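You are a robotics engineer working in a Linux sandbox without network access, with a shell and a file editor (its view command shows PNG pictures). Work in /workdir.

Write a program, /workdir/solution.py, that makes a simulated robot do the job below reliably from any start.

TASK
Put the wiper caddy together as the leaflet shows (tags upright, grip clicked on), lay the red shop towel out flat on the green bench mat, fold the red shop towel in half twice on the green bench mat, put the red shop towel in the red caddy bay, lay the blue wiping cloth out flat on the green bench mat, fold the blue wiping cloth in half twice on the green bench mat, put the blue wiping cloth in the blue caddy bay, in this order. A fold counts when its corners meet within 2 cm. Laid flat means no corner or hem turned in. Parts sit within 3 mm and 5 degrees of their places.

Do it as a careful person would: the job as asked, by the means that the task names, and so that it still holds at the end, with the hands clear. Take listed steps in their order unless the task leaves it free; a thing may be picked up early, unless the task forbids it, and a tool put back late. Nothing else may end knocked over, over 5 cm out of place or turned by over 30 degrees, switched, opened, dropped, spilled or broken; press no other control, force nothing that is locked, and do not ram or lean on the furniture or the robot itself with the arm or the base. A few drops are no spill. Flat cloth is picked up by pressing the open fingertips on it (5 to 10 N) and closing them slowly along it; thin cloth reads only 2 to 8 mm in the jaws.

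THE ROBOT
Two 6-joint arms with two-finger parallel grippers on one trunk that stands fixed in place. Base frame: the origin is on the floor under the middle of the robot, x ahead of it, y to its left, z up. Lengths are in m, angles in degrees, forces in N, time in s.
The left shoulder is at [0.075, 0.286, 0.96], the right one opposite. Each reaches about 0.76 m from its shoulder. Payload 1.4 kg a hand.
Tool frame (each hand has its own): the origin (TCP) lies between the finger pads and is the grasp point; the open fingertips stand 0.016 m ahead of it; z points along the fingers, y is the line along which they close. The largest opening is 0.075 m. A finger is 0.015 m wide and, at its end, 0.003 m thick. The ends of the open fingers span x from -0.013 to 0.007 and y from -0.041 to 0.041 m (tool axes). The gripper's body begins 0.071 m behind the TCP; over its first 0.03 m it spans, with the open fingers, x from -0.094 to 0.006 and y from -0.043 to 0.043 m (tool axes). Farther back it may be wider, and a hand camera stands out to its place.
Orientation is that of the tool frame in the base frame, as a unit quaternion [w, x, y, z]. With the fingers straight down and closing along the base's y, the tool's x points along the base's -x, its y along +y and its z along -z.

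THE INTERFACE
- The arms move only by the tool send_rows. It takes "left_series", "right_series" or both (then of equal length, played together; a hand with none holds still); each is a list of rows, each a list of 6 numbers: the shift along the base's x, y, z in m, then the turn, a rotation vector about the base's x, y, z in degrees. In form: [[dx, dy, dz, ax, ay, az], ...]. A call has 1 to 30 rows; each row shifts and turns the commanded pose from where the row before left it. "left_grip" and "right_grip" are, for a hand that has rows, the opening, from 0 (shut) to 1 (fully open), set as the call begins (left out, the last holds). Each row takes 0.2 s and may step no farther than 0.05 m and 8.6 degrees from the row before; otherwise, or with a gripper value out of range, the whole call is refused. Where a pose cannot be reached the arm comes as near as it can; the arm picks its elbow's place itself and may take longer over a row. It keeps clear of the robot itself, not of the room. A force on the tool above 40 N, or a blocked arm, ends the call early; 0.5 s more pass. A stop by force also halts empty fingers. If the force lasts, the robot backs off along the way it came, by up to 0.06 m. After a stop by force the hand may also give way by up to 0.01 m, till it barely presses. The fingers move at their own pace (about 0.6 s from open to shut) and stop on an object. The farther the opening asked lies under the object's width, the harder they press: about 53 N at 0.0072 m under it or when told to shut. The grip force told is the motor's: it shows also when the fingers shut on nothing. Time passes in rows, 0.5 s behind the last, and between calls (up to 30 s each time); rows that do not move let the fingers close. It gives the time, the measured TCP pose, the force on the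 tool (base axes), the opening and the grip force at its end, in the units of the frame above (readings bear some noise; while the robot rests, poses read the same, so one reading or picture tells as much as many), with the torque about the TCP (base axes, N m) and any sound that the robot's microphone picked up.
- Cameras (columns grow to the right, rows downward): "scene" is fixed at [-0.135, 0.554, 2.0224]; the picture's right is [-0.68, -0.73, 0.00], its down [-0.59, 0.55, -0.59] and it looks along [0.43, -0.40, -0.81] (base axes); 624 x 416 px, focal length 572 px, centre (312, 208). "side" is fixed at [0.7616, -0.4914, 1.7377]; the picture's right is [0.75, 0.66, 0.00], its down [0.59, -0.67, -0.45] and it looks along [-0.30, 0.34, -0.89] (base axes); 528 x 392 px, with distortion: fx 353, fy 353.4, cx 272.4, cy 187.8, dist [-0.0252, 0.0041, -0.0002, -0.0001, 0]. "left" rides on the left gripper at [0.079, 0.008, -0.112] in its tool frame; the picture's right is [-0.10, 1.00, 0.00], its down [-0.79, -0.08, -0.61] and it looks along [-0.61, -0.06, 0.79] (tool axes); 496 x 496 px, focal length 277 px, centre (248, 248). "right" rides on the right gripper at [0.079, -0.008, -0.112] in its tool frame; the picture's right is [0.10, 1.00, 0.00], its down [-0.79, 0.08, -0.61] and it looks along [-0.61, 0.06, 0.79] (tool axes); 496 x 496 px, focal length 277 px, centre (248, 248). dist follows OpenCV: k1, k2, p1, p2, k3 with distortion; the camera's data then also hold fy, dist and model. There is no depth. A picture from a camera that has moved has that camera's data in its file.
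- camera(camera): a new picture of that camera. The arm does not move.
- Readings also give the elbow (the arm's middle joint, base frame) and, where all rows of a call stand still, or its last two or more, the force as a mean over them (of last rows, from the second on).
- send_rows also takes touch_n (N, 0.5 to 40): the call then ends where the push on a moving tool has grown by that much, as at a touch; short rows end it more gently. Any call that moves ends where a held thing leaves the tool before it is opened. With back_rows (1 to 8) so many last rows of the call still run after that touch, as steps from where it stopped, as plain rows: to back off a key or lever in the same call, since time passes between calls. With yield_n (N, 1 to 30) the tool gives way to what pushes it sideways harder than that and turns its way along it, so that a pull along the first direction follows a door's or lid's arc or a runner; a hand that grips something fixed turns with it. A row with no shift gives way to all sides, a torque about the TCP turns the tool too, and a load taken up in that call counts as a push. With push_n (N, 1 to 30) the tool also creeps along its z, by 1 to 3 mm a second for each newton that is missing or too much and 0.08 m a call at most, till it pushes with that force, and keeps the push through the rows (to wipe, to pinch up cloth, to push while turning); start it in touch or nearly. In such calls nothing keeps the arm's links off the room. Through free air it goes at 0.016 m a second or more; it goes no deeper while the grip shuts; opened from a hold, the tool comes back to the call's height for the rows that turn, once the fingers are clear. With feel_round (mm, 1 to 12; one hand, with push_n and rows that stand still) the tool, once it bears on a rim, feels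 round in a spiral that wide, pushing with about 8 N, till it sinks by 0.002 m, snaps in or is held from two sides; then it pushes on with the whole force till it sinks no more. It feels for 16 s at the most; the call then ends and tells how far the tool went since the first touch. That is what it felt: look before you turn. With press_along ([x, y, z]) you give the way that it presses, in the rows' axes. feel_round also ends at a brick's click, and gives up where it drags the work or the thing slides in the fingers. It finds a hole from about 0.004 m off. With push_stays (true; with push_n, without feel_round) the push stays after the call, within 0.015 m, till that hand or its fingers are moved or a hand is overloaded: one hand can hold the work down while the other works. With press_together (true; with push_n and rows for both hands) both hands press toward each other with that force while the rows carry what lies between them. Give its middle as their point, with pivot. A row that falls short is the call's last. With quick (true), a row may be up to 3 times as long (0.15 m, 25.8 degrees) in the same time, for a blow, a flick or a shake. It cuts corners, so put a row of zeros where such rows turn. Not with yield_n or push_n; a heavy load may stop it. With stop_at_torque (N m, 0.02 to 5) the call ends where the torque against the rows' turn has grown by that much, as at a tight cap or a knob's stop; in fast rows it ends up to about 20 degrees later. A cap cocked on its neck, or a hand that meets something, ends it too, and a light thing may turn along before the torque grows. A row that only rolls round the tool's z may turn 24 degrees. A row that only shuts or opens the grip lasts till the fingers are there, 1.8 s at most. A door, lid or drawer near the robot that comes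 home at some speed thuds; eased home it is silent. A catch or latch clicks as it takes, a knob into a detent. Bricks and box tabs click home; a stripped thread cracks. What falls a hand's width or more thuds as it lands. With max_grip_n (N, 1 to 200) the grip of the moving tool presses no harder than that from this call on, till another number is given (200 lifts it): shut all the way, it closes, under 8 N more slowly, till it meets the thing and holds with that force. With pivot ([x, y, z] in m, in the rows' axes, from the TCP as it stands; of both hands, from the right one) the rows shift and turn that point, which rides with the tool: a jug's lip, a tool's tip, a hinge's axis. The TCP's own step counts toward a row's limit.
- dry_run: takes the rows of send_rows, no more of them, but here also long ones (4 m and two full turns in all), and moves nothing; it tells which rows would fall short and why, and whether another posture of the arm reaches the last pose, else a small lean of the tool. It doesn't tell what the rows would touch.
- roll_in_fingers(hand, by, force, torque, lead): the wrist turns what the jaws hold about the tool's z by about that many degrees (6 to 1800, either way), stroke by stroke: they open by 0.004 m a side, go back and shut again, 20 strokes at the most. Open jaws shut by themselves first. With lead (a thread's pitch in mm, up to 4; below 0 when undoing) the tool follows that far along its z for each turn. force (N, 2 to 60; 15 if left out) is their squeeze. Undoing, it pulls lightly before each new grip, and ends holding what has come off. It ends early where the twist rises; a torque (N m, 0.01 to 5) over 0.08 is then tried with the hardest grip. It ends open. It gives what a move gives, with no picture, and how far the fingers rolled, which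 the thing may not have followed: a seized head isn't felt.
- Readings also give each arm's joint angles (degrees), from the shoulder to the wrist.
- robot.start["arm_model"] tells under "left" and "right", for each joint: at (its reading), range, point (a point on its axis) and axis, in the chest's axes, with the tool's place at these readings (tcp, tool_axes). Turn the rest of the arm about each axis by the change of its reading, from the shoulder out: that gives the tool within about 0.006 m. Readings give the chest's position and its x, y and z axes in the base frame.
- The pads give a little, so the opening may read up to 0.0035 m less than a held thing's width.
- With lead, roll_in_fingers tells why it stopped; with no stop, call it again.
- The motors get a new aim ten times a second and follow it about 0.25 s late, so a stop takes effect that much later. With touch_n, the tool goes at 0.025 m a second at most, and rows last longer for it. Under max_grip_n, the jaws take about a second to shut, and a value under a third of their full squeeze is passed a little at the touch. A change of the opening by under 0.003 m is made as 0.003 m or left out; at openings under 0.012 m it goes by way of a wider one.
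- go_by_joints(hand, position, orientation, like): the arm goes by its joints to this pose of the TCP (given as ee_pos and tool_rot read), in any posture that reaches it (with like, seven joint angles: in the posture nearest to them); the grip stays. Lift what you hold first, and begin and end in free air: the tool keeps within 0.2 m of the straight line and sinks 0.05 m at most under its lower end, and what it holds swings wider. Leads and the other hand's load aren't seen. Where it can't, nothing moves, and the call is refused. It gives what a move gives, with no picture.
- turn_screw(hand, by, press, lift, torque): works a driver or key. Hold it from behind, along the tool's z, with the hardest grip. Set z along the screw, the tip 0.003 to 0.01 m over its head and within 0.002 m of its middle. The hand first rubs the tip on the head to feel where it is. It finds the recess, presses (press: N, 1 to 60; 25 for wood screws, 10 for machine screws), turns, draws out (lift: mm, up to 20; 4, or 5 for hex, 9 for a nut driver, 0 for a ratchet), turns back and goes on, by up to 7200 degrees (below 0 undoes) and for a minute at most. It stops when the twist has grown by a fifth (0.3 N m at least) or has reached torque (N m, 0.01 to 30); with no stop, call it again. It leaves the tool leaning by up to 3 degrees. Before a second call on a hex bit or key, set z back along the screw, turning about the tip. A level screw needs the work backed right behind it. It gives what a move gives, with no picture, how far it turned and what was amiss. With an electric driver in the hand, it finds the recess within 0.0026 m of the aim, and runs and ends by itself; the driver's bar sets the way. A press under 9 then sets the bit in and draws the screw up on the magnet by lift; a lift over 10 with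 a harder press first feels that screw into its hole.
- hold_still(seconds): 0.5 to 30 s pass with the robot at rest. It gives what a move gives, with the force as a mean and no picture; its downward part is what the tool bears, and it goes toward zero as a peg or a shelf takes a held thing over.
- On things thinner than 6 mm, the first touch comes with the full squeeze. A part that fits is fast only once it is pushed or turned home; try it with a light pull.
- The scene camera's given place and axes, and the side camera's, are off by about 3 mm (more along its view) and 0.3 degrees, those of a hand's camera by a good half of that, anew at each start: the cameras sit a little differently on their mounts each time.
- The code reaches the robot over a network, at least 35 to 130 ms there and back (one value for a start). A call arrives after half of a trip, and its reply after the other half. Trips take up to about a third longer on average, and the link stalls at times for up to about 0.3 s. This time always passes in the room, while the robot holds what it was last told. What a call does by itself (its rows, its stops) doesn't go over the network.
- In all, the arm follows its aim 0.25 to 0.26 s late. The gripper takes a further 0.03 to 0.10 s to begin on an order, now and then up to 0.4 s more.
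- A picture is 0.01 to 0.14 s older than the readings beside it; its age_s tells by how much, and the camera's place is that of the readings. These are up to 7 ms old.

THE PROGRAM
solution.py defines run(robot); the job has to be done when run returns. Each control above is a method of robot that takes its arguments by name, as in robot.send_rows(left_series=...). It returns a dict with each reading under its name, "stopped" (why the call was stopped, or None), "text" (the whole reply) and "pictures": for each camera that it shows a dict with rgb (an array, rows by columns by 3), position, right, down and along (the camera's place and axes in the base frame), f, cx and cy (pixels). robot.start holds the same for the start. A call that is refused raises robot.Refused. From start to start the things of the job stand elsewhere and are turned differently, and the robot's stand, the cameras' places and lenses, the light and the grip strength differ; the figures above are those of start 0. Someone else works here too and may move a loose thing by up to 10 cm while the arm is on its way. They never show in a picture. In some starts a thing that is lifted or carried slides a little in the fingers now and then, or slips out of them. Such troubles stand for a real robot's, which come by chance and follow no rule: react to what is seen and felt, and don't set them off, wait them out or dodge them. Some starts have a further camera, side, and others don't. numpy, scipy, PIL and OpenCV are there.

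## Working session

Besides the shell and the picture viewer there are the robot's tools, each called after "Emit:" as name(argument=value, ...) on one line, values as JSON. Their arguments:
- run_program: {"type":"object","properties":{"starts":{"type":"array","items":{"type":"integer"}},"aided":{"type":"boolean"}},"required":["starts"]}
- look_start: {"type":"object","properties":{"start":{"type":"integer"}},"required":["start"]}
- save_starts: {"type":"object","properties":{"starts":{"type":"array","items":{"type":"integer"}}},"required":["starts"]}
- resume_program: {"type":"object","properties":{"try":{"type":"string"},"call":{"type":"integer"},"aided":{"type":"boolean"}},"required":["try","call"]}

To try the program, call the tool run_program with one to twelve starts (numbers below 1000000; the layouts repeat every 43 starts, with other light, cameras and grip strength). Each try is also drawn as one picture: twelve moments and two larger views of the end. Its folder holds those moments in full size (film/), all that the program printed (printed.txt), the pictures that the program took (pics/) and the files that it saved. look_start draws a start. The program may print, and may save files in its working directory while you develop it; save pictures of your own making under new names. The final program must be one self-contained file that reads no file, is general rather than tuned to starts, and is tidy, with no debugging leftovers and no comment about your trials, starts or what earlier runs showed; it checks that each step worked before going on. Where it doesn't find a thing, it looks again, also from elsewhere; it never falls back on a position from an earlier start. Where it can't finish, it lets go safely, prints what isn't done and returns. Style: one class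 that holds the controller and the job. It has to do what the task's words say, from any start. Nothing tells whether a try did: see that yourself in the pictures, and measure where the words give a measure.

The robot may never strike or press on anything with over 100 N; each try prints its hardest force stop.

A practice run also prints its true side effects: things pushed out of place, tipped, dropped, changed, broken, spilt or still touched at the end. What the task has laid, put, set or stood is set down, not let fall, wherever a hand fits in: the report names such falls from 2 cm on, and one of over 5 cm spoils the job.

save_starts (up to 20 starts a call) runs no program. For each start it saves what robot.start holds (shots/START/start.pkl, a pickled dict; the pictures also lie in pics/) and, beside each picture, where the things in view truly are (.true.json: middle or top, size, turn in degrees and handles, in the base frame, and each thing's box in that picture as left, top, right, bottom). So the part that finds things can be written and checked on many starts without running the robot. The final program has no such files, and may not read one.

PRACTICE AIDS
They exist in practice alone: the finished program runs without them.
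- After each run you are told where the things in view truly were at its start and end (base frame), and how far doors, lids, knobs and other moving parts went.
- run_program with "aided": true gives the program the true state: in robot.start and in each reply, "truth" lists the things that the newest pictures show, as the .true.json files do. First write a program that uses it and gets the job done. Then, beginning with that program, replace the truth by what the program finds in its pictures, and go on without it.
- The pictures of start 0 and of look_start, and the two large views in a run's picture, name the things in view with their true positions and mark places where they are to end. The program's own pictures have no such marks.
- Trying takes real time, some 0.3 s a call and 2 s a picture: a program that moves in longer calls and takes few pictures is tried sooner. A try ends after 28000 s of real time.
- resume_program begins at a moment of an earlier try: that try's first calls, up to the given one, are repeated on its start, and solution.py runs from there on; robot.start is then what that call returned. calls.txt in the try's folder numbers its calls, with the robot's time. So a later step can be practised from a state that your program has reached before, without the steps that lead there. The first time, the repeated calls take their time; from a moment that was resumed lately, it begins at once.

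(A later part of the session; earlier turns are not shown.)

```bash
cd /workdir; for d in runs/066_start*; do echo $d; grep -A1 "^MEET\|^BAY" $d/dev.txt | grep -v "^--" | paste - - | sed 's/HANG meet//; s/HANG bay//' | cut -c1-200; done
```

```text
runs/066_start392
MEET 2 9	 [[-89, 143, 4], [-82, 151, 3], [-90, 151, 5], [-87, 150, 8]] [ 4.  7.  8.  8.  8. 11.]
BAY [-0.0697 -0.0648] [0.0762 0.0957] 0.02231325 0.011884864324004716	 [[-128, -223, 6], [-121, -215, 5], [-123, -213, 9], [-114, -213, 12]] [ 5.  9. 10. 11. 12. 18.]
MEET 2 14	 [[-87, 149, 9], [-92, 151, 13], [-98, 147, 11], [-89, 144, 3]] [ 7.  7.  8. 11. 12. 13.]
BAY [-0.0677 -0.0645] [0.0796 0.0959] 0.0211545 0.006946221994724902	 [[78, -218, 12], [75, -218, 17], [67, -223, 10], [77, -223, 5]] [ 6.  9. 11. 12. 12. 13.]
runs/066_start398
MEET 58 16	 [[-24, 147, 3], [-30, 138, 22], [-46, 149, 12], [-39, 150, 8]] [ 8. 16. 21. 22. 22. 24.]
runs/066_start399
MEET 3 14	 [[-54, 154, 8], [-45, 155, 4], [-51, 146, 3], [-44, 148, 10]] [ 9. 10. 10. 10. 11. 12.]
BAY [-0.0697 -0.0647] [0.0783 0.0974] 0.02216925 0.013509256086106296	 [[-120, -211, 15], [-117, -212, 9], [-128, -221, 5], [-112, -216, 16]] [ 7.  9.  9. 15. 16. 20.]
MEET 3 14	 [[-36, 152, 4], [-39, 148, 3], [-47, 149, 11], [-42, 153, 5]] [ 5.  6.  6.  9. 11. 13.]
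BAY [-0.0631 -0.0644] [0.0808 0.0972] 0.021867750000000002 0.01718284027743958	 [[81, -212, 6], [81, -218, 5], [77, -213, 15], [78, -213, 10]] [ 5.  5.  6.  8. 10. 12.]
runs/066_start400
MEET 6 12	 [[-89, 149, 3], [-101, 134, 4], [-98, 145, 5], [-91, 151, 3]] [ 3.  9. 10. 11. 19. 20.]
BAY [-0.0684 -0.0646] [0.0865 0.0993] 0.02234925 0.004301162633521313	 [[-109, -210, 6], [-114, -216, 6], [-112, -212, 10], [-107, -209, 8]] [ 3.  5.  6.  6.  8. 10.]
MEET 3 22	 [[-93, 142, 4], [-91, 149, 3], [-93, 149, 4], [-78, 132, 27]] [ 2.  7.  7. 29. 32. 32.]
runs/066_start402
MEET 5 17	 [[-90, 157, 9], [-84, 157, 6], [-92, 146, 3], [-80, 150, 19]] [ 7. 13. 14. 15. 16. 20.]
BAY [-0.0623 -0.0647] [0.0921 0.1042] 0.022329 0.01241974234837422	 [[-99, -209, 35], [-95, -209, 31], [-102, -209, 26], [-103, -226, 27]] [ 6.  9.  9. 17. 19. 19.]
MEET 9 12	 [[-90, 147, 3], [-86, 150, 16], [-94, 152, 7], [-85, 153, 3]] [ 8.  8. 10. 12. 13. 14.]
BAY [-0.0645 -0.0663] [0.081  0.0833] 0.01955925 0.00824621125123532	 [[73, -233, 5], [82, -226, 17], [73, -225, 9], [79, -225, 5]] [ 7.  9. 10. 12. 12. 17.]
runs/066_start411
MEET 3 20	 [[-81, 149, 5], [-80, 147, 3], [-83, 144, 21], [-79, 146, 17]] [ 3.  6. 13. 14. 17. 18.]
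runs/066_start412
MEET 3 18	 [[-45, 150, 6], [-47, 149, 7], [-56, 145, 9], [-42, 142, 3]] [ 2.  9.  9. 10. 12. 16.]
BAY [-0.08   -0.0711] [0.0698 0.0826] 0.02076975 0.005852349955359813	 [[-122, -224, 8], [-121, -225, 10], [-129, -229, 12], [-125, -233, 5]] [ 2.  9.  9.  9. 10. 10.]
runs/066_start413
MEET 1 12	 [[-111, 149, 3], [-81, 148, 3], [-78, 141, 3], [-107, 145, 5]] [ 6.  8. 26. 29. 30. 34.]
BAY [-0.0754 -0.0684] [0.0688 0.0869] 0.0212085 0.008944271909999158	 [[-130, -225, 6], [-108, -223, 5], [-98, -233, 5], [-126, -230, 9]] [ 7. 14. 20. 22. 28. 33.]
MEET 9 18	 [[-94, 151, 3], [-80, 151, 3], [-83, 147, 3], [-93, 145, 6]] [ 5.  7. 11. 12. 14. 15.]
BAY [-0.0695 -0.0667] [0.0717 0.0821] 0.018801000000000002 0.0055	 [[68, -229, 5], [81, -228, 5], [70, -236, 5], [71, -232, 10]] [ 6.  7.  7. 12. 13. 14.]
runs/066_start415
MEET 8 10	 [[-87, 144, 12], [-83, 151, 6], [-82, 150, 4], [-64, 144, 3]] [ 2. 10. 11. 19. 20. 25.]
BAY [-0.0727 -0.0646] [0.0775 0.087 ] 0.02113875 0.006184658438426491	 [[-120, -226, 17], [-120, -221, 9], [-123, -223, 8], [-119, -230, 5]] [ 4.  9.  9. 10. 10. 13.]
runs/066_start416
runs/066_start417
MEET 7 18	 [[-83, 153, 3], [-87, 147, 3], [-86, 148, 19], [-90, 153, 3]] [ 7.  7.  7. 16. 17. 17.]
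BAY [-0.0679 -0.0647] [0.0826 0.1046] 0.0225855 0.011597413504743205	 [[-106, -209, 26], [-111, -213, 5], [-124, -226, 19], [-107, -209, 28]] [ 2. 22. 23. 24. 26. 26.]
MEET 5 12	 [[-93, 150, 5], [-73, 135, 4], [-92, 142, 3], [-93, 145, 11]] [ 8.  8.  9. 20. 23. 25.]
BAY [-0.0676 -0.0633] [0.0771 0.0837] 0.018006750000000002 0.005590169943749475	 [[72, -224, 7], [89, -237, 6], [69, -233, 5], [78, -227, 14]] [10. 10. 14. 17. 20. 21.]
runs/066_start418
MEET 21 18	 [[-91, 155, 3], [-87, 147, 19], [-88, 149, 3], [-85, 157, 3]] [ 6.  7.  9. 16. 18. 19.]
MEET 15 23	 [[-82, 150, 26], [-76, 150, 20], [-76, 153, 10], [-77, 150, 3]] [ 8.  8. 10. 17. 17. 24.]
```

```bash
cd /workdir/dev; cat t84.py; python3 t84.py 066; cd ..; grep -n "def lies_folded" -A32 src/10_head.py; grep -n "def top_corner_inset" -A28 src/10_head.py;  grep -n "def rectangle_faults" -A22 src/10_head.py
```

```text
import sys,pickle,numpy as np
from f4 import *
from lib import *
from tops import allp
R=[]
for c in cases(sys.argv[1:]):
    if 'fold1' in c and c['afold1']<0.045:
        s=c['fold1']; k=dict(allp(c['d']+'/cloths.pkl'))[c['nfold1']]; a,b,d=rectangle_faults(k,*FOLDED_SIZE[1])
        R.append((int(max(length(s[0]-s[1]),length(s[2]-s[3]))),'+' if lies_folded(k,1,0) else '-',str((a*1000).round().astype(int).tolist()+(b*1000).round().astype(int).tolist()+[round(d*1000)]).replace(', ',' '),int(b.sum()*1000),spread(c['fold2']) if 'fold2' in c and spread(c['fold2'])<60 else ''))
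for r in sorted(R,key=lambda r:r[0]):
    if r[0]<34: print(*r)
print(len(R))
2 + [2 5 4 7 1 5 4 2 4] 12 15
3 + [4 7 5 2 1 6 5 1 5] 13 25
3 + [2 6 4 4 1 3 6 2 4] 11 34
4 + [3 8 3 5 1 4 3 2 3] 10 39
4 + [-5 6 3 5 1 6 6 1 5] 13 
5 + [4 5 3 6 2 2 6 2 4] 11 35
5 + [2 6 3 5 1 6 5 3 5] 14 15
6 + [2 4 0 4 0 3 5 0 5] 9 
6 + [1 5 3 4 1 3 6 2 4] 11 
6 + [2 4 -2 4 2 4 4 1 6] 10 
7 + [3 5 0 2 1 3 4 2 6] 9 11
7 + [1 6 1 2 2 3 6 1 4] 11 12
7 + [0 9 4 5 1 3 5 2 3] 11 13
7 + [1 6 5 4 2 5 5 3 4] 14 
7 + [2 6 4 4 3 6 5 2 4] 15 30
8 + [0 6 0 2 1 8 5 0 5] 14 33
8 + [5 4 3 3 6 6 4 2 5] 18 
8 + [2 4 1 7 1 2 5 2 5] 10 
8 + [2 8 3 4 2 3 4 1 3] 10 25
9 + [0 8 1 5 1 5 5 2 5] 11 20
9 + [2 3 4 5 3 6 4 1 5] 14 18
9 + [5 6 3 -3 1 6 5 3 4] 15 30
10 + [3 6 3 6 3 4 3 1 3] 10 13
10 + [5 6 2 8 2 3 4 2 3] 10 14
10 - [2 11 4 2 1 7 5 2 5] 14 
11 + [5 4 4 3 2 5 5 1 5] 12 
11 + [0 7 7 3 1 4 7 1 5] 12 22
11 + [2 5 2 3 2 4 4 2 3] 12 17
12 - [-1 11 3 4 1 12 5 2 9] 20 
13 - [3 1 0 4 2 9 4 0 8] 15 
13 - [-1 8 2 0 6 10 6 2 7] 23 
14 + [6 4 2 2 4 3 3 1 3] 12 16
15 + [3 5 2 0 1 5 7 1 4] 12 24
15 + [-2 4 5 4 3 3 5 1 3] 12 23
15 - [-9 8 7 5 2 12 18 3 13] 35 
15 + [1 6 -1 4 1 7 6 2 5] 16 19
16 + [2 3 3 5 3 4 4 2 4] 13 20
16 + [5 5 3 0 3 4 4 2 3] 13 
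16 - [1 12 4 0 1 7 11 2 8] 21 
18 - [-4 14 7 -1 1 18 8 1 14] 27 
20 + [1 5 4 6 1 4 3 3 3] 10 25
22 - [4 17 -2 5 1 5 11 5 10] 22 
22 + [2 9 0 4 2 8 4 2 5] 15 24
24 - [5 16 -9 5 3 16 6 8 12] 32 
25 + [5 11 3 5 1 4 4 2 3] 10 32
26 - [2 5 2 6 1 7 10 3 8] 21 
30 - [1 13 14 10 3 5 19 4 14] 30 
47
543:def lies_folded(cloth, folds, slack):
544-    """Whether a cloth lies square on the mat with the outline that it has after so many clean folds."""
545-    sides, missing, dent = rectangle_faults(cloth, *FOLDED_SIZE[folds])
546-    return max(-sides.min() - 0.0075 * folds, *(sides - LONG_SIDES[folds]), *(missing - MISSING_CORNERS[folds]),
547-               missing.sum() / 2 - 0.012, dent - 0.006 - 0.0015 * folds, abs(cloth['outline']).max() - MAT_HALF - 0.005) < slack
548-
549-
550-def top_corner_inset(view, cloth):
551-    """How far the top layer's corner lies within the outline of a cloth folded twice, by the shadows of its hems."""
552-    far, corner, right, _ = np.c_[cloth_corners(cloth), np.full(4, CLOTH_TOP)]
553-    reach, insets = np.arange(-0.0015, 0.06, 0.0005), []
554-    for along, inward in itertools.permutations(unit([far - corner, right - corner])):
555-        lines = corner + np.linspace(0.045, 0.01, 36)[:, None, None] * along + reach[:, None] * inward
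556-        edge = np.zeros(len(reach) - 6)
557-        for light in sample(np.log(view['image'].max(2) + 10), project(view, lines)).reshape(12, 3, -1).mean(1):
558-            edge = maximum_filter1d(edge, 5) + np.minimum(light[6:] - light[:-6], 0.12)
559-        insets.append((reach[3:-3] * (edge > 0.78) * (edge == maximum_filter1d(edge, 15))).max())
560-    return length(insets)
561-
562-
563-def hem_edges(view, colour, point, inward):
564-    """How far inward of a point a folded cloth begins, and how far the dark edge of its upper layer lies."""
565-    reach = np.arange(-0.03, 0.045, 0.0005)
566-    lines = point + reach[:, None] * inward + np.linspace(-0.013, 0.013, 27)[:, None, None] * np.cross(Z, inward)
567-    cloth, light = (sample(image.astype(np.float32), project(view, lines)).reshape(9, 3, -1).mean(1)
568-                    for image in (view[colour], np.log(view['image'].max(2) + 10)))
569-    lower = reach[(cloth > 0.5).argmax(1)]
570-    dark = cv2.morphologyEx(light, cv2.MORPH_BLACKHAT, np.ones((1, 9))) * (reach > lower[:, None] + 0.003)
571-    for line in (1, 2, 3, 4):
572-        dark[line] += maximum_filter1d(dark[line - 1], 5)
573-        dark[8 - line] += maximum_filter1d(dark[9 - line], 5)
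574-    say('PINCH edges', (lower * 1000).round(1), dark[4].max().round(2))
575-    return np.median(lower), reach[dark[4].argmax()] if dark[4].max() > 0.55 else np.median(lower)
550:def top_corner_inset(view, cloth):
551-    """How far the top layer's corner lies within the outline of a cloth folded twice, by the shadows of its hems."""
552-    far, corner, right, _ = np.c_[cloth_corners(cloth), np.full(4, CLOTH_TOP)]
553-    reach, insets = np.arange(-0.0015, 0.06, 0.0005), []
554-    for along, inward in itertools.permutations(unit([far - corner, right - corner])):
555-        lines = corner + np.linspace(0.045, 0.01, 36)[:, None, None] * along + reach[:, None] * inward
556-        edge = np.zeros(len(reach) - 6)
557-        for light in sample(np.log(view['image'].max(2) + 10), project(view, lines)).reshape(12, 3, -1).mean(1):
558-            edge = maximum_filter1d(edge, 5) + np.minimum(light[6:] - light[:-6], 0.12)
559-        insets.append((reach[3:-3] * (edge > 0.78) * (edge == maximum_filter1d(edge, 15))).max())
560-    return length(insets)
561-
562-
563-def hem_edges(view, colour, point, inward):
564-    """How far inward of a point a folded cloth begins, and how far the dark edge of its upper layer lies."""
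565-    reach = np.arange(-0.03, 0.045, 0.0005)
566-    lines = point + reach[:, None] * inward + np.linspace(-0.013, 0.013, 27)[:, None, None] * np.cross(Z, inward)
567-    cloth, light = (sample(image.astype(np.float32), project(view, lines)).reshape(9, 3, -1).mean(1)
568-                    for image in (view[colour], np.log(view['image'].max(2) + 10)))
569-    lower = reach[(cloth > 0.5).argmax(1)]
570-    dark = cv2.morphologyEx(light, cv2.MORPH_BLACKHAT, np.ones((1, 9))) * (reach > lower[:, None] + 0.003)
571-    for line in (1, 2, 3, 4):
572-        dark[line] += maximum_filter1d(dark[line - 1], 5)
573-        dark[8 - line] += maximum_filter1d(dark[9 - line], 5)
574-    say('PINCH edges', (lower * 1000).round(1), dark[4].max().round(2))
575-    return np.median(lower), reach[dark[4].argmax()] if dark[4].max() > 0.55 else np.median(lower)
576-
509:def rectangle_faults(cloth, depth, width):
510-    """How a cloth's outline differs from a rectangle that lies square to the robot: by how much each side
511-    is too long (left, near, right, far), how much of each corner is missing, and its deepest dent or bulge."""
512-    corners, outline = cloth_corners(cloth), cloth['outline']
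513-    sides = np.roll(corners, -1, 0) - corners
514-    off = cross(outline[:, None] - corners, unit(sides)).max(1)
515-    return length(sides) - [depth, width] * 2, length(outline[:, None] - corners).min(0), abs(off).max()
516-
517-
518-def hem_faults(cloth):
519-    """For a cloth that lies nearly open: its four tips in the order of cloth_corners(), how much of each
520-    is turned in, and how much too short and how dented the hem is that follows each."""
521-    outline = cloth['outline']
522-    yaw = wrap(cv2.minAreaRect(outline.astype(np.float32))[2], 90)
523-    ends, blunt = [], []
524-    for k in range(4):
525-        diagonal = toward(yaw + 45 + 90 * k)[:2]
526-        out = outline @ diagonal
527-        ends.append(out.argmax())
528-        blunt.append(np.ptp(cross(outline[out > out.max() - 0.01], diagonal)) / 2 - 0.012)
529-    tips = outline[ends]
530-    hems = np.roll(tips, -1, 0) - tips
531-    dents = [abs(cross(np.roll(outline, -first, 0)[:(last - first) % len(outline) + 1] - outline[first], unit(hem))).max()
```

```bash
cd /workdir; awk '/^DONE red tag/,/^ACT red/' runs/066_start392/dev.txt | cut -c1-230
```

```text
DONE red tag 284.4
REPORT 177 red tag true [-1. -1.  0.] yaw 0 tilt 0 caddy [0. 0.]
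178 fly 25r 7s t=292 | r [186.9, -451.8, 196.5] e[-0.5, 2.6, 1.7] F[3.8, -1.2, 0.6] op 29.9/0  
179 look right support 0 innov [-0.7  0.  -1. ] [ 0.04  0.15 -0.11] caddy [  39.3 -305.3] -0.09
180 fly 11r 3s t=295 | r [174.2, -458.8, 186.3] e[-1.7, 0.8, -4.3] F[0.9, -0.8, 0.5] op 29.9/0  
181 look right support 0 innov [-0.6 -0.3 -0.8] [-0.01  0.01 -0.11] caddy [  40.6 -304.9] -0.02
INSPECT blue tag 0.52 [ 0.224 -0.48   0.006] 23 [0.21, 0.3, 0.25, 0.33] true [ 0.224 -0.48   0.041] yaw 24.0 tilt 0
### MARK found call 181 real 572 sim 294.7
GRASP blue tag 39 0 0 0 0.033600000000000005 0 0.019
182 fly 8r 5s t=300 | r [205.7, -486.4, 107.8] e[-1.3, 0.8, 1.6] F[2.2, -0.8, 0.3] op 19.1/0 {'max_grip_n': 200} 
183 look right support 0 innov [-0.5 -0.4 -0.4] [-0.01 -0.02 -0.14] caddy [  40.6 -304.9] -0.02
LAST 0.49908355884822353
184 take_part 2r 1s t=302 | r [206.0, -487.0, 85.1] e[-0.8, 0.2, 2.7] F[-2.7, 0.6, -0.1] op 19.1/0  
185 move_on 5r 2s t=303 | r [217.2, -486.0, 53.7] e[-1.8, -1.9, 1.2] F[-4.3, 2.2, 0.6] op 19.1/0  
186 take_part 1r 2s t=304 | r [218.5, -486.3, 54.7] e[-0.5, -2.2, 2.2] F[3.2, -1.8, -0.2] op 3.2/56  
REPORT 187 blue tag true [  86. -281.    2.] yaw 24 tilt 0 caddy [0. 0.]
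188 take_part 4r 3s t=306 | r [215.2, -485.1, 79.6] e[-3.5, -1.2, -7.5] F[4.2, -1.8, -0.8] op 2.9/56  
189 fly 14r 3s t=308 | r [202.4, -437.0, 183.9] e[72.1, -236.6, 75.4] F[0.0, 0.3, 0.5] op 0.0/42  STOP stopped in row 5 (right hand): the held thing left the tool; the commanded pose is now the measured one
    >> ['stopped in row 5 (right hand): the held thing left the tool; the commanded pose is now the measured one']
190 fly 13r 4s t=311 | r [-73.8, -136.9, 267.0] e[-0.8, 1.2, -0.2] F[-0.9, 0.1, -0.3] op 0.0/43  
191 look right support 203 innov [-0.5 -0.3  0.1] [0.12 0.02 0.03] caddy [  39.6 -305.1] 0.03
192 fly 6r 2s t=313 | r [75.7, -117.0, 248.7] e[-0.4, -0.8, 2.3] F[-0.1, -0.1, -0.9] op 0.0/43  
193 look right support 123 innov [-0.5 -0.1 -0.2] [-0.03  0.05 -0.02] caddy [  40.6 -304.9] -0.08
194 fly 8r 3s t=315 | r [123.1, -331.1, 248.6] e[0.7, -0.4, 2.8] F[-0.5, 0.6, 0.3] op 0.0/42  
195 look right support 32 innov [-0.2 -0.2  0.2] [-0.07  0.04  0.  ] caddy [  41.2 -304.4] 0.11
196 fly 8r 3s t=318 | r [78.0, -411.3, 255.9] e[1.3, 0.7, -3.0] F[0.1, -0.1, 0.5] op 0.0/43  
197 look right support 0 innov [-0.3  0.2 -0.1] [-0.04  0.14 -0.04] caddy [  41.2 -305.6] -0.02
198 fly 7r 2s t=320 | r [-50.8, -424.8, 266.7] e[1.0, 0.8, -0.4] F[-1.5, 0.6, -2.0] op 0.0/43  
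199 look right support 0 innov [ 0.3  0.3 -0.4] [0.16 0.23 0.01] caddy [  39.8 -306.2] -0.06
200 fly 9r 5s t=324 | r [199.6, -393.5, 197.7] e[-0.9, -2.0, 2.9] F[-2.5, 0.6, -0.7] op 29.9/0  
201 look right support 0 innov [-0.6  0.5 -0.4] [ 0.03  0.13 -0.01] caddy [  39.8 -306.2] -0.06
202 fly 11r 3s t=328 | r [195.6, -396.6, 190.0] e[-0.4, -0.6, -3.1] F[-0.4, 0.5, -0.4] op 29.9/0  
203 look right support 0 innov [-0.8 -0.5 -0. ] [-0.03  0.08  0.02] caddy [  40.6 -305.2] 0.12
INSPECT blue tag 0.25 [ 0.248 -0.417  0.005] 73 [0.26, 0.48, 0.24, 0.34] true [ 0.293 -0.423  0.002] yaw -12.0 tilt 90
FALLEN [ 0.288 -0.42   0.009] [-0.98  0.2   0.09] [0.2  0.98 0.03]
### MARK found call 203 real 629 sim 327.5
ERR the blue tag has fallen where it cannot be reached
### MARK err call 203 real 630 sim 327.5
204 fly 12r 5s t=334 | l [-168.5, 442.4, 250.1] e[1.0, -0.2, 0.2] F[-0.6, 0.0, -0.7] op 41.5/0 | r [-165.5, -433.3, 250.2] e[2.2, -1.3, 0.5] F[1.3, -0.6, 0.4] op 29.9/0  
### MARK assembled call 204 real 635 sim 333.6
ACT red
```

```bash
cd /workdir/dev; cat f4.py; cat t69.py; python3 t69.py 2 066; sed -n 1,75p ../src/10_head.py | grep -n "LONG_SIDES\|MISSING\|FOLDED\|CORNER_\|HEM_\|TWO_\|FOLD_M\|SPREAD\|STROKES\|BLUNT\|CURLED\|SCOOP\|PINCH"; grep -n "def lies_flat" -A9 ../src/10_head.py
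```

```text
import sys,glob,re,numpy as np
np.set_printoptions(linewidth=200)
def cases(runs):
  for run in runs:
    for d in sorted(glob.glob('/workdir/runs/%s_start*'%run),key=lambda d:int(d.split('start')[1])):
      L=open(d+'/dev.txt').read().split('\n'); act=None; last=None; case=None
      for i,l in enumerate(L):
        w=l.split()
        if l.startswith('ACT') and w[1] not in('miss','lost'):
            act=w[1]
            if act=='fold1':
                if case: yield case
                c=last[1]; o=np.argsort(c[:,1]); r=o[:2][np.argsort(c[o[:2],0])]; lf=o[2:][np.argsort(c[o[2:],0])]
                order=[r[0],r[1],lf[1],lf[0]]   # R-top(near), R-bottom(far), L-bottom, L-top
                case={'d':d,'flat':c[order],'nflat':last[0],'fflat':last[2]}
        if l.startswith('TOP'): n=int(w[1]); f=eval(l[l.index('[['):l.index(' t=')]) if '[[' in l else None; area=float(w[3])
        if l.startswith('HANG'):
            c=np.array(eval(l[l.index('[['):l.index(']]')+2]))
            if w[1]=='top': last=(n,c,f)
            if case and act in('fold1','fold2','stow'):
                k=act if w[1]=='top' else w[1]; case[k]=c[order]; case['n'+k]=n; case['f'+k]=f; case['a'+k]=area
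                if w[1] in('top','bay'): act=None
      if case: yield case
def spread(c): return int(round(np.linalg.norm(c[:,None]-c[None],axis=2).max()))
def rel(c): return ' '.join('%3d,%3d,%2d'%tuple(p) for p in (c-np.r_[np.median(c,0)[:2],0]).round())
if __name__=='__main__':
  for c in cases(sys.argv[1:]):
    if 'fold2' in c and spread(c['fold2'])<60:
        s=c['fold1']; print(c['d'][-3:],c['nfold2'],'F1 top-bot R %3d,%3d,%3d L %3d,%3d,%3d'%(*(s[0]-s[1]),*(s[3]-s[2])),'| F2',spread(c['fold2']),'\t',rel(c['fold2']),'| bay %d\t'%spread(c['bay'])+rel(c['bay']) if 'bay' in c else '')
import sys,pickle,numpy as np
from f4 import *
from lib import *
def cl(d,n):
    f=open(d+'/cloths.pkl','rb')
    while True:
        k,c=pickle.load(f)
        if k==n: return c
for c in cases(sys.argv[2:]):
    if sys.argv[1]=='1' and 'fold1' in c and c['afold1']<0.045:
        s=c['fold1']; k=cl(c['d'],c['nfold1']); print(c['d'][-3:],c['nfold1'],int(max(length(s[0]-s[1]),length(s[2]-s[3]))),'OK ' if lies_folded(k,1,0) else '-- ',str(c['ffold1']).replace(' ',''),int(abs(k['outline']).max()*1000))
    if sys.argv[1]=='2' and 'fold2' in c and spread(c['fold2'])<60:
        k=cl(c['d'],c['nfold2']); print(c['d'][-3:],c['nfold2'],spread(c['fold2']),'OK ' if lies_folded(k,2,0) else '-- ',str(c['ffold2']).replace(' ',''),int(abs(k['outline']).max()*1000))
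392 361 11 OK  [[141,136,135,128],[2,1,5,0],4] 150
392 707 13 OK  [[144,139,137,129],[6,6,5,1],4] 150
398 374 33 --  [[151,155,137,123],[6,7,8,3],6] 151
398 546 24 OK  [[145,137,132,131],[1,6,5,3],4] 150
399 298 12 OK  [[135,142,132,132],[3,3,4,2],4] 154
399 450 13 OK  [[142,140,135,133],[3,4,5,0],5] 153
400 291 20 OK  [[146,138,140,132],[4,8,4,3],6] 150
400 458 32 OK  [[134,141,139,130],[2,3,7,1],5] 148
400 658 35 --  [[143,155,140,134],[5,3,7,6],5] 148
400 789 39 --  [[145,150,143,134],[5,5,9,6],7] 147
402 354 23 --  [[143,140,131,124],[5,6,6,10],7] 151
402 493 15 --  [[144,141,142,129],[4,8,8,11],8] 154
402 620 20 --  [[139,144,132,131],[3,6,7,9],6] 156
402 910 14 OK  [[141,139,132,131],[3,3,5,0],3] 152
411 400 18 OK  [[136,133,141,129],[3,2,4,1],3] 147
412 395 16 OK  [[141,138,140,127],[1,6,3,2],4] 148
412 662 25 --  [[151,138,141,133],[12,4,3,7],10] 148
413 506 34 --  [[142,136,140,144],[9,3,2,10],9] 159
413 798 15 OK  [[140,142,139,126],[10,4,8,0],8] 151
415 407 25 OK  [[134,143,140,129],[4,2,8,2],6] 150
415 627 30 --  [[150,144,118,129],[10,6,6,11],9] 154
416 578 30 --  [[150,138,135,129],[11,14,9,5],11] 147
417 348 22 --  [[149,138,138,131],[4,11,4,3],10] 148
417 440 17 OK  [[136,137,138,130],[3,2,5,1],3] 152
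417 616 25 OK  [[137,137,137,133],[3,2,5,0],4] 148
418 320 19 OK  [[138,143,136,132],[1,5,7,2],5] 156
418 768 24 --  [[139,137,135,128],[6,7,5,7],5] 153
44:ERROR_SPREAD = np.r_[[0.03] * 6, [0.015] * 3, [0.012] * 2, [0.0025] * 3, 0.0023, [0.0005] * 5,
536:def lies_flat(cloth, slack):
537-    """Whether a cloth lies on the mat, square to the robot, with no corner or hem turned in."""
538-    tips, blunt, short, dent = hem_faults(cloth)
539-    return (blunt.max() < BLUNT + slack / 2 and all(abs(short) - slack < [SHORT_HEM, 0.011] * 2) and dent.max() < 0.008 + slack / 2
540-            and abs(tips).max() < MAT_HALF + 0.006 and abs(wrap(heading(tips[0] - tips[1]), 90)) < 12)
541-
542-
543-def lies_folded(cloth, folds, slack):
544-    """Whether a cloth lies square on the mat with the outline that it has after so many clean folds."""
545-    sides, missing, dent = rectangle_faults(cloth, *FOLDED_SIZE[folds])
```

```bash
cd /workdir; for d in runs/066_start*; do awk -v d=${d##*start} '/^ACT fold2/{p=1; printf "\n%s: ", d} p&&/^PINCH probe/{printf "p(%s,%s) ",$3,$4} p&&/^PINCH inner/{printf "in%.1f ",$3*1000} p&&/^PINCHH/{s=0; for(i=3;i<=NF;i++){gsub(/[\[\]]/,"",$i); s+=$i}; printf "H%.1f/%d ",$2*1000,s} p&&/^PINCHS/{printf "S%.1f ",$2*1000} p&&/no room/{printf "NOROOM "} p&&/STOP/{printf "STOP "} p&&/^TOP/{printf "-> n%s %s", $2,$5} p&&/^HANG top/{printf " %s", $NF; p=0}' $d/dev.txt; done
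```

```text
392: p(21.7,4.0) p(25.5,10.0) p(29.4,10.0) p(30.3,11.0) p(4.9,9.5) p(30.3,9.5) p(31.4,12.5) p(5.9,11.0) in3.2 H2.9/0 S2.9 -> n361 0.25 11.]
392: p(26.6,5.0) p(27.1,12.0) p(5.8,14.0) in2.3 H3.2/0 S2.9 -> n707 0.27 13.]
398: p(25.2,3.5) p(19.6,12.5) p(13.6,17.5) in2.6 H3.5/0 S1.9 -> n374 0.26 33.]
398: p(22.8,0.0) p(19.1,18.0) p(5.7,18.5) in1.9 H2.6/0 S1.6 -> n546 0.25 24.]
398: p(22.6,0.0) p(19.5,23.5) in2.9 H2.6/0 NOROOM -> n641 0.46 241.]
398: p(22.4,0.0) p(17.8,22.5) in2.6 H2.2/0 -> n823 0.47 245.]
399: p(26.3,7.0) p(26.9,18.5) p(3.3,18.0) p(9.1,17.5) in2.8 H3.1/0 S2.2 -> n298 0.26 12.]
399: p(22.5,0.0) p(17.5,19.0) p(7.4,19.0) in2.4 H3.4/0 S3.0 -> n450 0.27 13.]
400: p(24.2,0.0) p(20.3,14.5) p(7.8,14.5) in3.0 H3.0/0 S3.0 -> n291 0.26 20.]
400: p(27.0,5.5) p(25.7,12.0) p(8.1,13.0) in2.6 H3.3/0 S3.0 -> n458 0.27 32.]
400: p(25.8,0.0) p(19.9,15.0) p(8.3,17.0) in3.6 H3.3/0 S3.0 -> n658 0.27 35.]
400: p(23.2,6.5) p(28.0,11.0) p(7.6,11.0) in3.0 H3.3/0 S3.0 -> n789 0.27 39.]
402: p(23.4,0.0) p(19.7,21.0) p(7.5,26.0) in1.7 H3.4/0 S1.6 -> n354 0.25 23.]
402: p(24.3,0.0) p(20.9,19.5) p(8.1,22.5) in2.0 H3.2/0 S2.0 -> n493 0.26 15.]
402: p(25.5,0.0) p(20.6,16.5) p(8.9,19.0) in2.3 H2.9/0 S1.8 -> n620 0.26 20.]
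402: p(23.1,0.0) p(20.1,16.0) p(8.5,17.0) in1.6 H2.3/0 -> n833 0.47 247.]
402: p(22.0,7.0) p(28.2,12.5) p(6.4,14.5) in4.0 H3.2/0 S2.3 -> n910 0.26 14.]
411: p(23.5,0.0) p(17.0,14.5) p(2.2,14.5) p(9.5,14.5) in0.4 p(-0.1,11.0) p(10.7,11.0) p(9.5,10.5) p(4.8,10.0) p(31.8,10.0) -> n315 0.48 258.]
411: p(23.0,0.0) p(15.4,14.0) p(7.6,14.5) in2.7 H3.0/0 S3.4 -> n400 0.26 18.]
412: p(20.1,0.0) p(17.8,13.0) p(4.4,13.0) p(8.2,12.0) in3.4 H3.1/0 NOROOM -> n320 0.46 245.]
412: p(22.8,0.0) p(15.3,31.0) in2.7 H3.1/0 S4.1 -> n395 0.25 16.]
412: p(23.4,3.5) p(21.2,18.5) p(9.1,18.0) in2.0 H2.4/0 S3.7 -> n662 0.28 25.]
413: p(21.2,4.0) p(22.4,9.0) p(28.3,10.5) p(7.3,9.5) in3.1 H6.1/3 -> n358 0.46 228.]
413: p(24.1,5.5) p(22.9,15.0) p(6.3,16.0) in3.7 H3.4/5 -> n429 0.45 235.]
413: p(21.0,5.5) p(23.1,14.0) p(5.9,15.5) in3.1 H3.4/0 S2.7 -> n506 0.28 34.]
413: p(21.4,0.0) p(16.4,16.0) p(6.9,15.0) in4.8 H5.1/0 S3.1 -> n798 0.26 15.]
415: p(23.5,3.0) p(21.2,12.0) p(4.5,12.5) p(10.3,12.0) p(5.7,12.5) in2.7 H2.7/0 S3.0 -> n407 0.26 25.]
415: p(23.1,0.0) p(18.2,24.0) in2.7 H2.7/0 S1.5 -> n627 0.24 30.]
416: p(21.2,0.0) p(18.7,26.5) in3.3 H3.3/3 -> n394 0.46 242.]
416: p(20.7,0.0) p(18.2,0.0) p(3.0,0.0) p(21.8,23.0) p(5.6,0.0) p(21.2,24.0) in2.6 H3.1/7 -> n473 0.45 233.]
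416: p(22.0,0.0) p(18.1,30.0) in2.6 H3.3/1 S2.9 -> n578 0.27 30.]
417: p(22.2,0.0) p(19.8,15.5) p(7.6,20.0) in2.4 H3.2/1 S2.6 -> n348 0.26 22.]
417: p(23.0,0.0) p(20.5,15.0) p(8.4,16.5) in2.6 H3.6/0 S3.1 -> n440 0.27 17.]
417: p(25.0,5.5) p(25.9,14.0) p(7.7,13.0) in4.6 H3.2/0 S3.1 -> n616 0.27 25.]
418: p(25.9,6.5) p(26.3,12.0) p(8.0,11.0) in3.5 H2.9/0 S1.7 -> n320 0.26 19.]
418: p(34.7,18.5) p(10.5,3.5) p(23.2,9.5) p(29.7,11.5) p(6.0,11.5) in2.9 H3.2/0 S2.0 -> n768 0.25 24.]
```

```bash
cd /workdir; python3 dev/f4.py 066; echo; python3 dev/f4.py 064; cat dev/f3.py; sed -n 76,112p src/10_head.py
```

```text
392 361 F1 top-bot R  -2, -1,  1 L   6,  0,  4 | F2 11 	  -1, -8, 4   6,  0, 3  -2,  0, 5   1,  0, 8 | bay 18	 -6, -9, 6   1, -1, 5  -1,  1, 9   8,  1,12
392 707 F1 top-bot R   3,  5,  9 L   2,  0,  2 | F2 13 	   2, -4, 3   4,  1, 9  -2,  3,13  -8, -1,11 | bay 13	  1, -2, 5   2,  2,12  -1,  2,17  -9, -2,10
398 374 F1 top-bot R   4,  0,  8 L  -2,  4, -2 | F2 33 	   3,-21, 3 -12,  8, 3   1, -2,10  -1,  2, 8 
398 546 F1 top-bot R   1, -4,  4 L   1,-11, 11 | F2 24 	  10, -1, 3  -4,  2, 8 -12,  1,12   4,-10,22 
399 298 F1 top-bot R   1, -5,  5 L   3, -6,  1 | F2 12 	  -3, -5, 3   3,  4, 4  -6,  3, 8   4, -3,10 | bay 20	-10, -7, 5   2,  2, 9  -2,  3,15   6, -2,16
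399 450 F1 top-bot R   0,  4,  6 L   1,  4,  3 | F2 13 	   2, -2, 3   4,  2, 4  -2,  2, 5  -6, -2,11 | bay 12	  2, -5, 5   2,  1, 6  -2,  0,10  -2,  0,15
400 291 F1 top-bot R  -1,  1,  1 L  -6, 11, 10 | F2 20 	  -6,-13, 4   6,  2, 3   4,  4, 3  -4, -2, 5 | bay 10	 -4, -5, 6   2,  1, 6   4,  2, 8  -2, -1,10
400 458 F1 top-bot R   0, -3,  1 L   6,-18, 17 | F2 32 	  -1, -4, 4   1,  4, 3  -1,  4, 4  14,-14,27 
400 658 F1 top-bot R   3,  0,  0 L   2, -5,  2 | F2 35 	  -1,-25, 3  19,  4, 3  -3,  2, 3   1, -2, 5 
400 789 F1 top-bot R   2, -2,  2 L  -1, -4,  2 | F2 39 	  -4,-28,15  13,  4, 3  -1,  0, 4   1,  0, 6 
402 354 F1 top-bot R   4, -2,  1 L   6,-12,  8 | F2 23 	  -7, -2, 6   4,  2, 7  -4,  2,14   9,-10,21 
402 493 F1 top-bot R   0,  0,  2 L  -1, -3,  5 | F2 15 	  -6, -7, 4   6,  3, 6   0,  2, 9   0, -2,14 
402 620 F1 top-bot R  -1, -3,  2 L   3, -5,  8 | F2 20 	  -5, -8, 3   3,  4, 6  -3,  4, 9   7, -4,19 | bay 19	 -2,  0,26   6,  0,31   2,  0,35  -2,-17,27
402 910 F1 top-bot R   3, -2,  0 L   6, -1,  9 | F2 14 	  -2, -4, 3   3,  2, 3  -6,  1, 7   2, -1,16 | bay 17	 -3, -8, 5   3,  0, 5  -3,  0, 9   6,  0,17
411 400 F1 top-bot R   0,  1,  2 L  -4,  1,  8 | F2 18 	   0,  0, 3   0,  2, 5   2,  0,17  -2, -2,21 
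412 395 F1 top-bot R   0,  0,  5 L -14, -2,  3 | F2 16 	   4, -5, 3   1,  3, 6  -1,  2, 7 -10, -2, 9 | bay 10	 -2, -6, 5   2,  3, 8   2,  2,10  -6, -2,12
412 662 F1 top-bot R   1,  2,  3 L  -1,  2,  2 | F2 25 	  13, -3, 3  11,  1, 4 -11,  1, 6 -11, -1, 7 
413 506 F1 top-bot R   3,  0,  0 L   1, -1,  2 | F2 34 	  16, -6, 3  13,  2, 3 -17,  2, 3 -13, -2, 5 | bay 33	 19, -6, 5   9,  4, 5 -13,  2, 6  -9, -2, 9
413 798 F1 top-bot R   1, -1,  2 L  -1, -2,  0 | F2 15 	   5, -2, 3   8,  2, 3  -6,  2, 3  -5, -4, 6 | bay 14	  0, -6, 5  10,  2, 5  -2,  2, 5   0, -2,10
415 407 F1 top-bot R  -2,  3,  3 L  -1,  4,  7 | F2 25 	  18, -3, 3   0,  3, 4   0,  4, 6  -4, -3,12 | bay 13	  1, -6, 5  -3,  2, 8   0,  4, 9   0, -2,17
415 627 F1 top-bot R  -1, -2,  9 L   0, -1,  2 | F2 30 	   0, -4, 3  16,  6, 7   0,  4, 4  -2,-18,10 
416 578 F1 top-bot R   1,  0,  7 L   1, -1,  6 | F2 30 	   0,  0, 3   0,  2, 4  12,  0, 6 -16,-10, 6 
417 348 F1 top-bot R  -7,  3,  3 L   7,  4,  8 | F2 22 	 -10,-14, 3   3,  4, 3   0,  2,10   0, -2,19 
417 440 F1 top-bot R  -4,  2,  2 L   4,  0, 11 | F2 17 	   0, -4, 3   4,  2, 3  -4,  2, 3   0, -2,19 | bay 26	 -2, -2, 5   3,  2,26   2,  2,28 -15,-15,19
417 616 F1 top-bot R -15,-14,  0 L  -1,  0,  3 | F2 25 	   0, -2, 3  20, -8, 4   0,  6, 5   0,  2,11 | bay 21	 -6, -3, 5  14, -7, 6  -3,  6, 7   3,  3,14
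418 320 F1 top-bot R   2, -2,  0 L  -1, -7, 14 | F2 19 	   0, -3, 3   2,  5, 3  -4,  3, 3   0, -5,19 
418 768 F1 top-bot R  13,  4, 18 L   2,  2,  5 | F2 24 	   0,  0, 3   0,  3,10   0,  0,20  -6,  0,26 

344 193 F1 top-bot R   1, -1,  3 L   0, -3,  1 | F2 12 	   4, -2, 3   6,  3, 4  -6,  2, 4  -4, -2, 6 | bay 9	 -2, -4, 5   2,  4, 6  -6,  2, 8   2, -2,11
344 407 F1 top-bot R   4,  1,  1 L   2,  3,  0 | F2 14 	   4, -2, 3   2,  1, 5  -2,  3, 9  -8, -1,10 | bay 11	  2, -2, 5   0,  2, 6   0,  0,13   0,  0,15
345 187 F1 top-bot R  -3,  3,  1 L -13, 11,  1 | F2 30 	   0,  0, 3   0,  5, 8  22,-14,16  -3,  0,15 | bay 26	 -2,  0, 5   2,  6,15  16,-12,20  -4,  0,23
345 350 F1 top-bot R   0,  0,  2 L   2, -3, 16 | F2 21 	  -2, -5, 4   2,  3, 4  -2,  3, 5   2, -3,24 | bay 74	 -4, -4, 8   2,  4, 7  -2,  4, 8  11,-56,49
346 173 F1 top-bot R   0,  2,  5 L  -1,  2,  4 | F2 16 	   3, -2, 3   2,  2, 4  -2,  4, 4 -12, -4, 8 | bay 19	  0, -4, 5   0,  4, 6   2,  4,11 -12, -8,15
346 315 F1 top-bot R   1,  3,  2 L  -2,  3,  6 | F2 12 	   0, -4, 3   0,  0, 5   2,  2, 6  -6,  0,13 | bay 13	  0, -4, 5   0,  2, 7   4,  2, 8  -4, -2,17
347 248 F1 top-bot R   2, -2,  1 L   0, -4,  5 | F2 31 	   1, -2, 3  10,  6, 4  -1,  2, 9  -5,-22, 8 | bay 31	 -1,  0, 8   8,  2,12   1,  0,18  -5,-26,12
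349 268 F1 top-bot R   0, -2,  2 L   0, -6,  8 | F2 30 	   6,  0, 3   8,  2, 4  -6,  0, 6 -12,-16,19 | bay 41	  1,  4, 6   6,  0, 8  -1,  0,16 -10,-34,16
352 276 F1 top-bot R  -4, 12, 11 L -12,  4,  2 | F2 26 	  -8,-17, 3   2,  0,10   6,  4,10  -2,  0,16 
360 175 F1 top-bot R   5,  0,  5 L   1, -2,  6 | F2 23 	   2,  0, 3  10, -4,11 -12,  6, 8  -2,  0,14 | bay 17	  0,  0, 5   5,  0,14 -10,  8,13   0,  0,17
360 307 F1 top-bot R   2,  4,  3 L   2,  1,  1 | F2 7 	  -2, -3, 4   0,  2, 7   0,  1, 9   0, -1,10 | bay 7	  0, -4, 6   0,  2, 9  -2,  1,10   0, -1,12
361 167 F1 top-bot R  -9,-14, -4 L  -3, -3,  0 | F2 16 	  -3, -5, 4  10, -1,12   0,  2,11   0,  1,13 
361 319 F1 top-bot R  -1,  0,  1 L  -2,  2,  1 | F2 13 	  -1, -9, 4   8,  1, 4   0,  1, 4   0, -1, 6 | bay 13	 -6, -8, 7   2,  0, 6   0,  3, 7   0,  0, 9
362 212 F1 top-bot R   2,  5, 11 L  -1,  0,  5 | F2 10 	   0, -2, 3   0,  2, 9  -2,  2,11   0, -2,12 | bay 12	 -2, -6, 5   0,  2,11   0,  4,13   2, -2,14
362 427 F1 top-bot R   2, -2,  3 L  -2, -5,  1 | F2 10 	   2, -2, 3   4,  2, 5  -6,  2, 4  -2, -2, 7 | bay 14	 -2, -5, 5   2,  0, 7  -8,  1, 7   6,  0,11
363 250 F1 top-bot R  -1,  2,  2 L -26, 28,  1 | F2 34 	   4, -9, 6  -4, 19, 4  20, -3,14 -14,  3,15 
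365 307 F1 top-bot R   4,  4,  6 L   1, -1, 15 | F2 18 	   3, -1, 3   3,  0, 4  -3,  3, 5  -4,  0,20 | bay 32	 -2,  7, 5  -4,  8,20   2, -7,11   2,-15,28
import sys,glob,re,numpy as np
np.set_printoptions(linewidth=200)
for run in sys.argv[1:]:
  for d in sorted(glob.glob('/workdir/runs/%s_start*'%run),key=lambda d:int(d.split('start')[1])):
    L=open(d+'/dev.txt').read().split('\n'); act=None; prev=None; top=None; extra=''
    for i,l in enumerate(L):
        w=l.split()
        if l.startswith('ACT') and w[1] not in('miss','lost'): act=w[1]; extra=''; prev=top
        if l.startswith('ACT') and w[1] in('miss','lost'): extra+=w[1]
        if l.startswith('PINCHH'): extra+=' H%.1f/%d'%(float(w[1])*1000,l.split('[')[1].count('1'))
        if l.startswith('PINCHS'): extra+=' S%.1f'%(float(w[1])*1000)
        if l.startswith('TOP'): top=(w[1],l[l.index('[['):l.index(' t=')].replace(' ','') if '[[' in l else l)
        if l.startswith('HANG') and w[1] in('top','bay') and act in('fold1','fold2','stow'):
            c=np.array(eval(l[l.index('[['):l.index(']]')+2])); D=np.sort(np.linalg.norm(c[:,None]-c[None],axis=2)[np.triu_indices(4,1)]).round().astype(int)
            nxt=next((x.split()[1] for x in L[i:] if x.startswith('ACT')),'-')
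            if act=='fold1':
                c=c[np.argsort(c[:,1])]; print(d[-3:],top[0],'F1',D[:2],'R',c[1]-c[0],'L',c[3]-c[2],top[1],extra,'->',nxt,' from',prev[1])
            else: print(d[-3:],top[0],'   F2' if act=='fold2' else '      BAY',D[-2:],top[1] if act=='fold2' else '',extra,'->',nxt)
            act=None
BLUNT, CURLED, SHORT_HEM = 0.006, 0.008, 0.006
# After one fold and after two: the size, and by how much its sides may be too long and its corners missing.
FOLDED_SIZE = {1: (CLOTH_SIDE / 2, CLOTH_SIDE), 2: (CLOTH_SIDE / 2, CLOTH_SIDE / 2)}
LONG_SIDES = {1: (0.011, 0.011, 0.011, 0.011), 2: (0.015, 0.0095, 0.008, 0.011)}
MISSING_CORNERS = {1: (0.012, 0.0095, 0.0095, 0.012), 2: (0.013, 0.0085, 0.012, 0.013)}
# After two folds: how far in the top corner may lie, and how high the corners may stand.
CORNER_INSET, CORNER_HEIGHT = 0.014, 0.018
PINCH_WIDTH, WIDE_PINCH, PINCH_FORCE = 0.036, 0.046, 7.0
OVERHANG, HEM_HOLD, HEM_STEP, HEM_LIFT, SCOOP_ASIDE, SCOOP_DEPTH = 0.01, 0.0075, 0.0105, 0.007, 0.018, 0.017
# What the jaws read at least with a ridge of two hems in them.
TWO_HEMS = 0.0024
SPREAD_STEPS, STROKES, FOLD_MISSES = 70, 11, 12
MAP_LOW, MAP_HIGH, MAP_STEP = np.array([-0.3, -0.46]), np.array([0.38, 0.6]), 0.0015


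# ---------------------------------------------------------------- geometry

def unit(vector):
    vector = np.asarray(vector, float)
    return vector / (np.linalg.norm(vector, axis=-1, keepdims=True) + 1e-12)


def length(vector):
    return np.linalg.norm(vector, axis=-1)


def cross(a, b):
    return a[..., 0] * b[..., 1] - a[..., 1] * b[..., 0]


def turn(axis, degrees):
    return from_rotvec(np.radians(degrees) * unit(axis))


def from_rotvec(vector):
    return cv2.Rodrigues(np.asarray(vector, float))[0]
```

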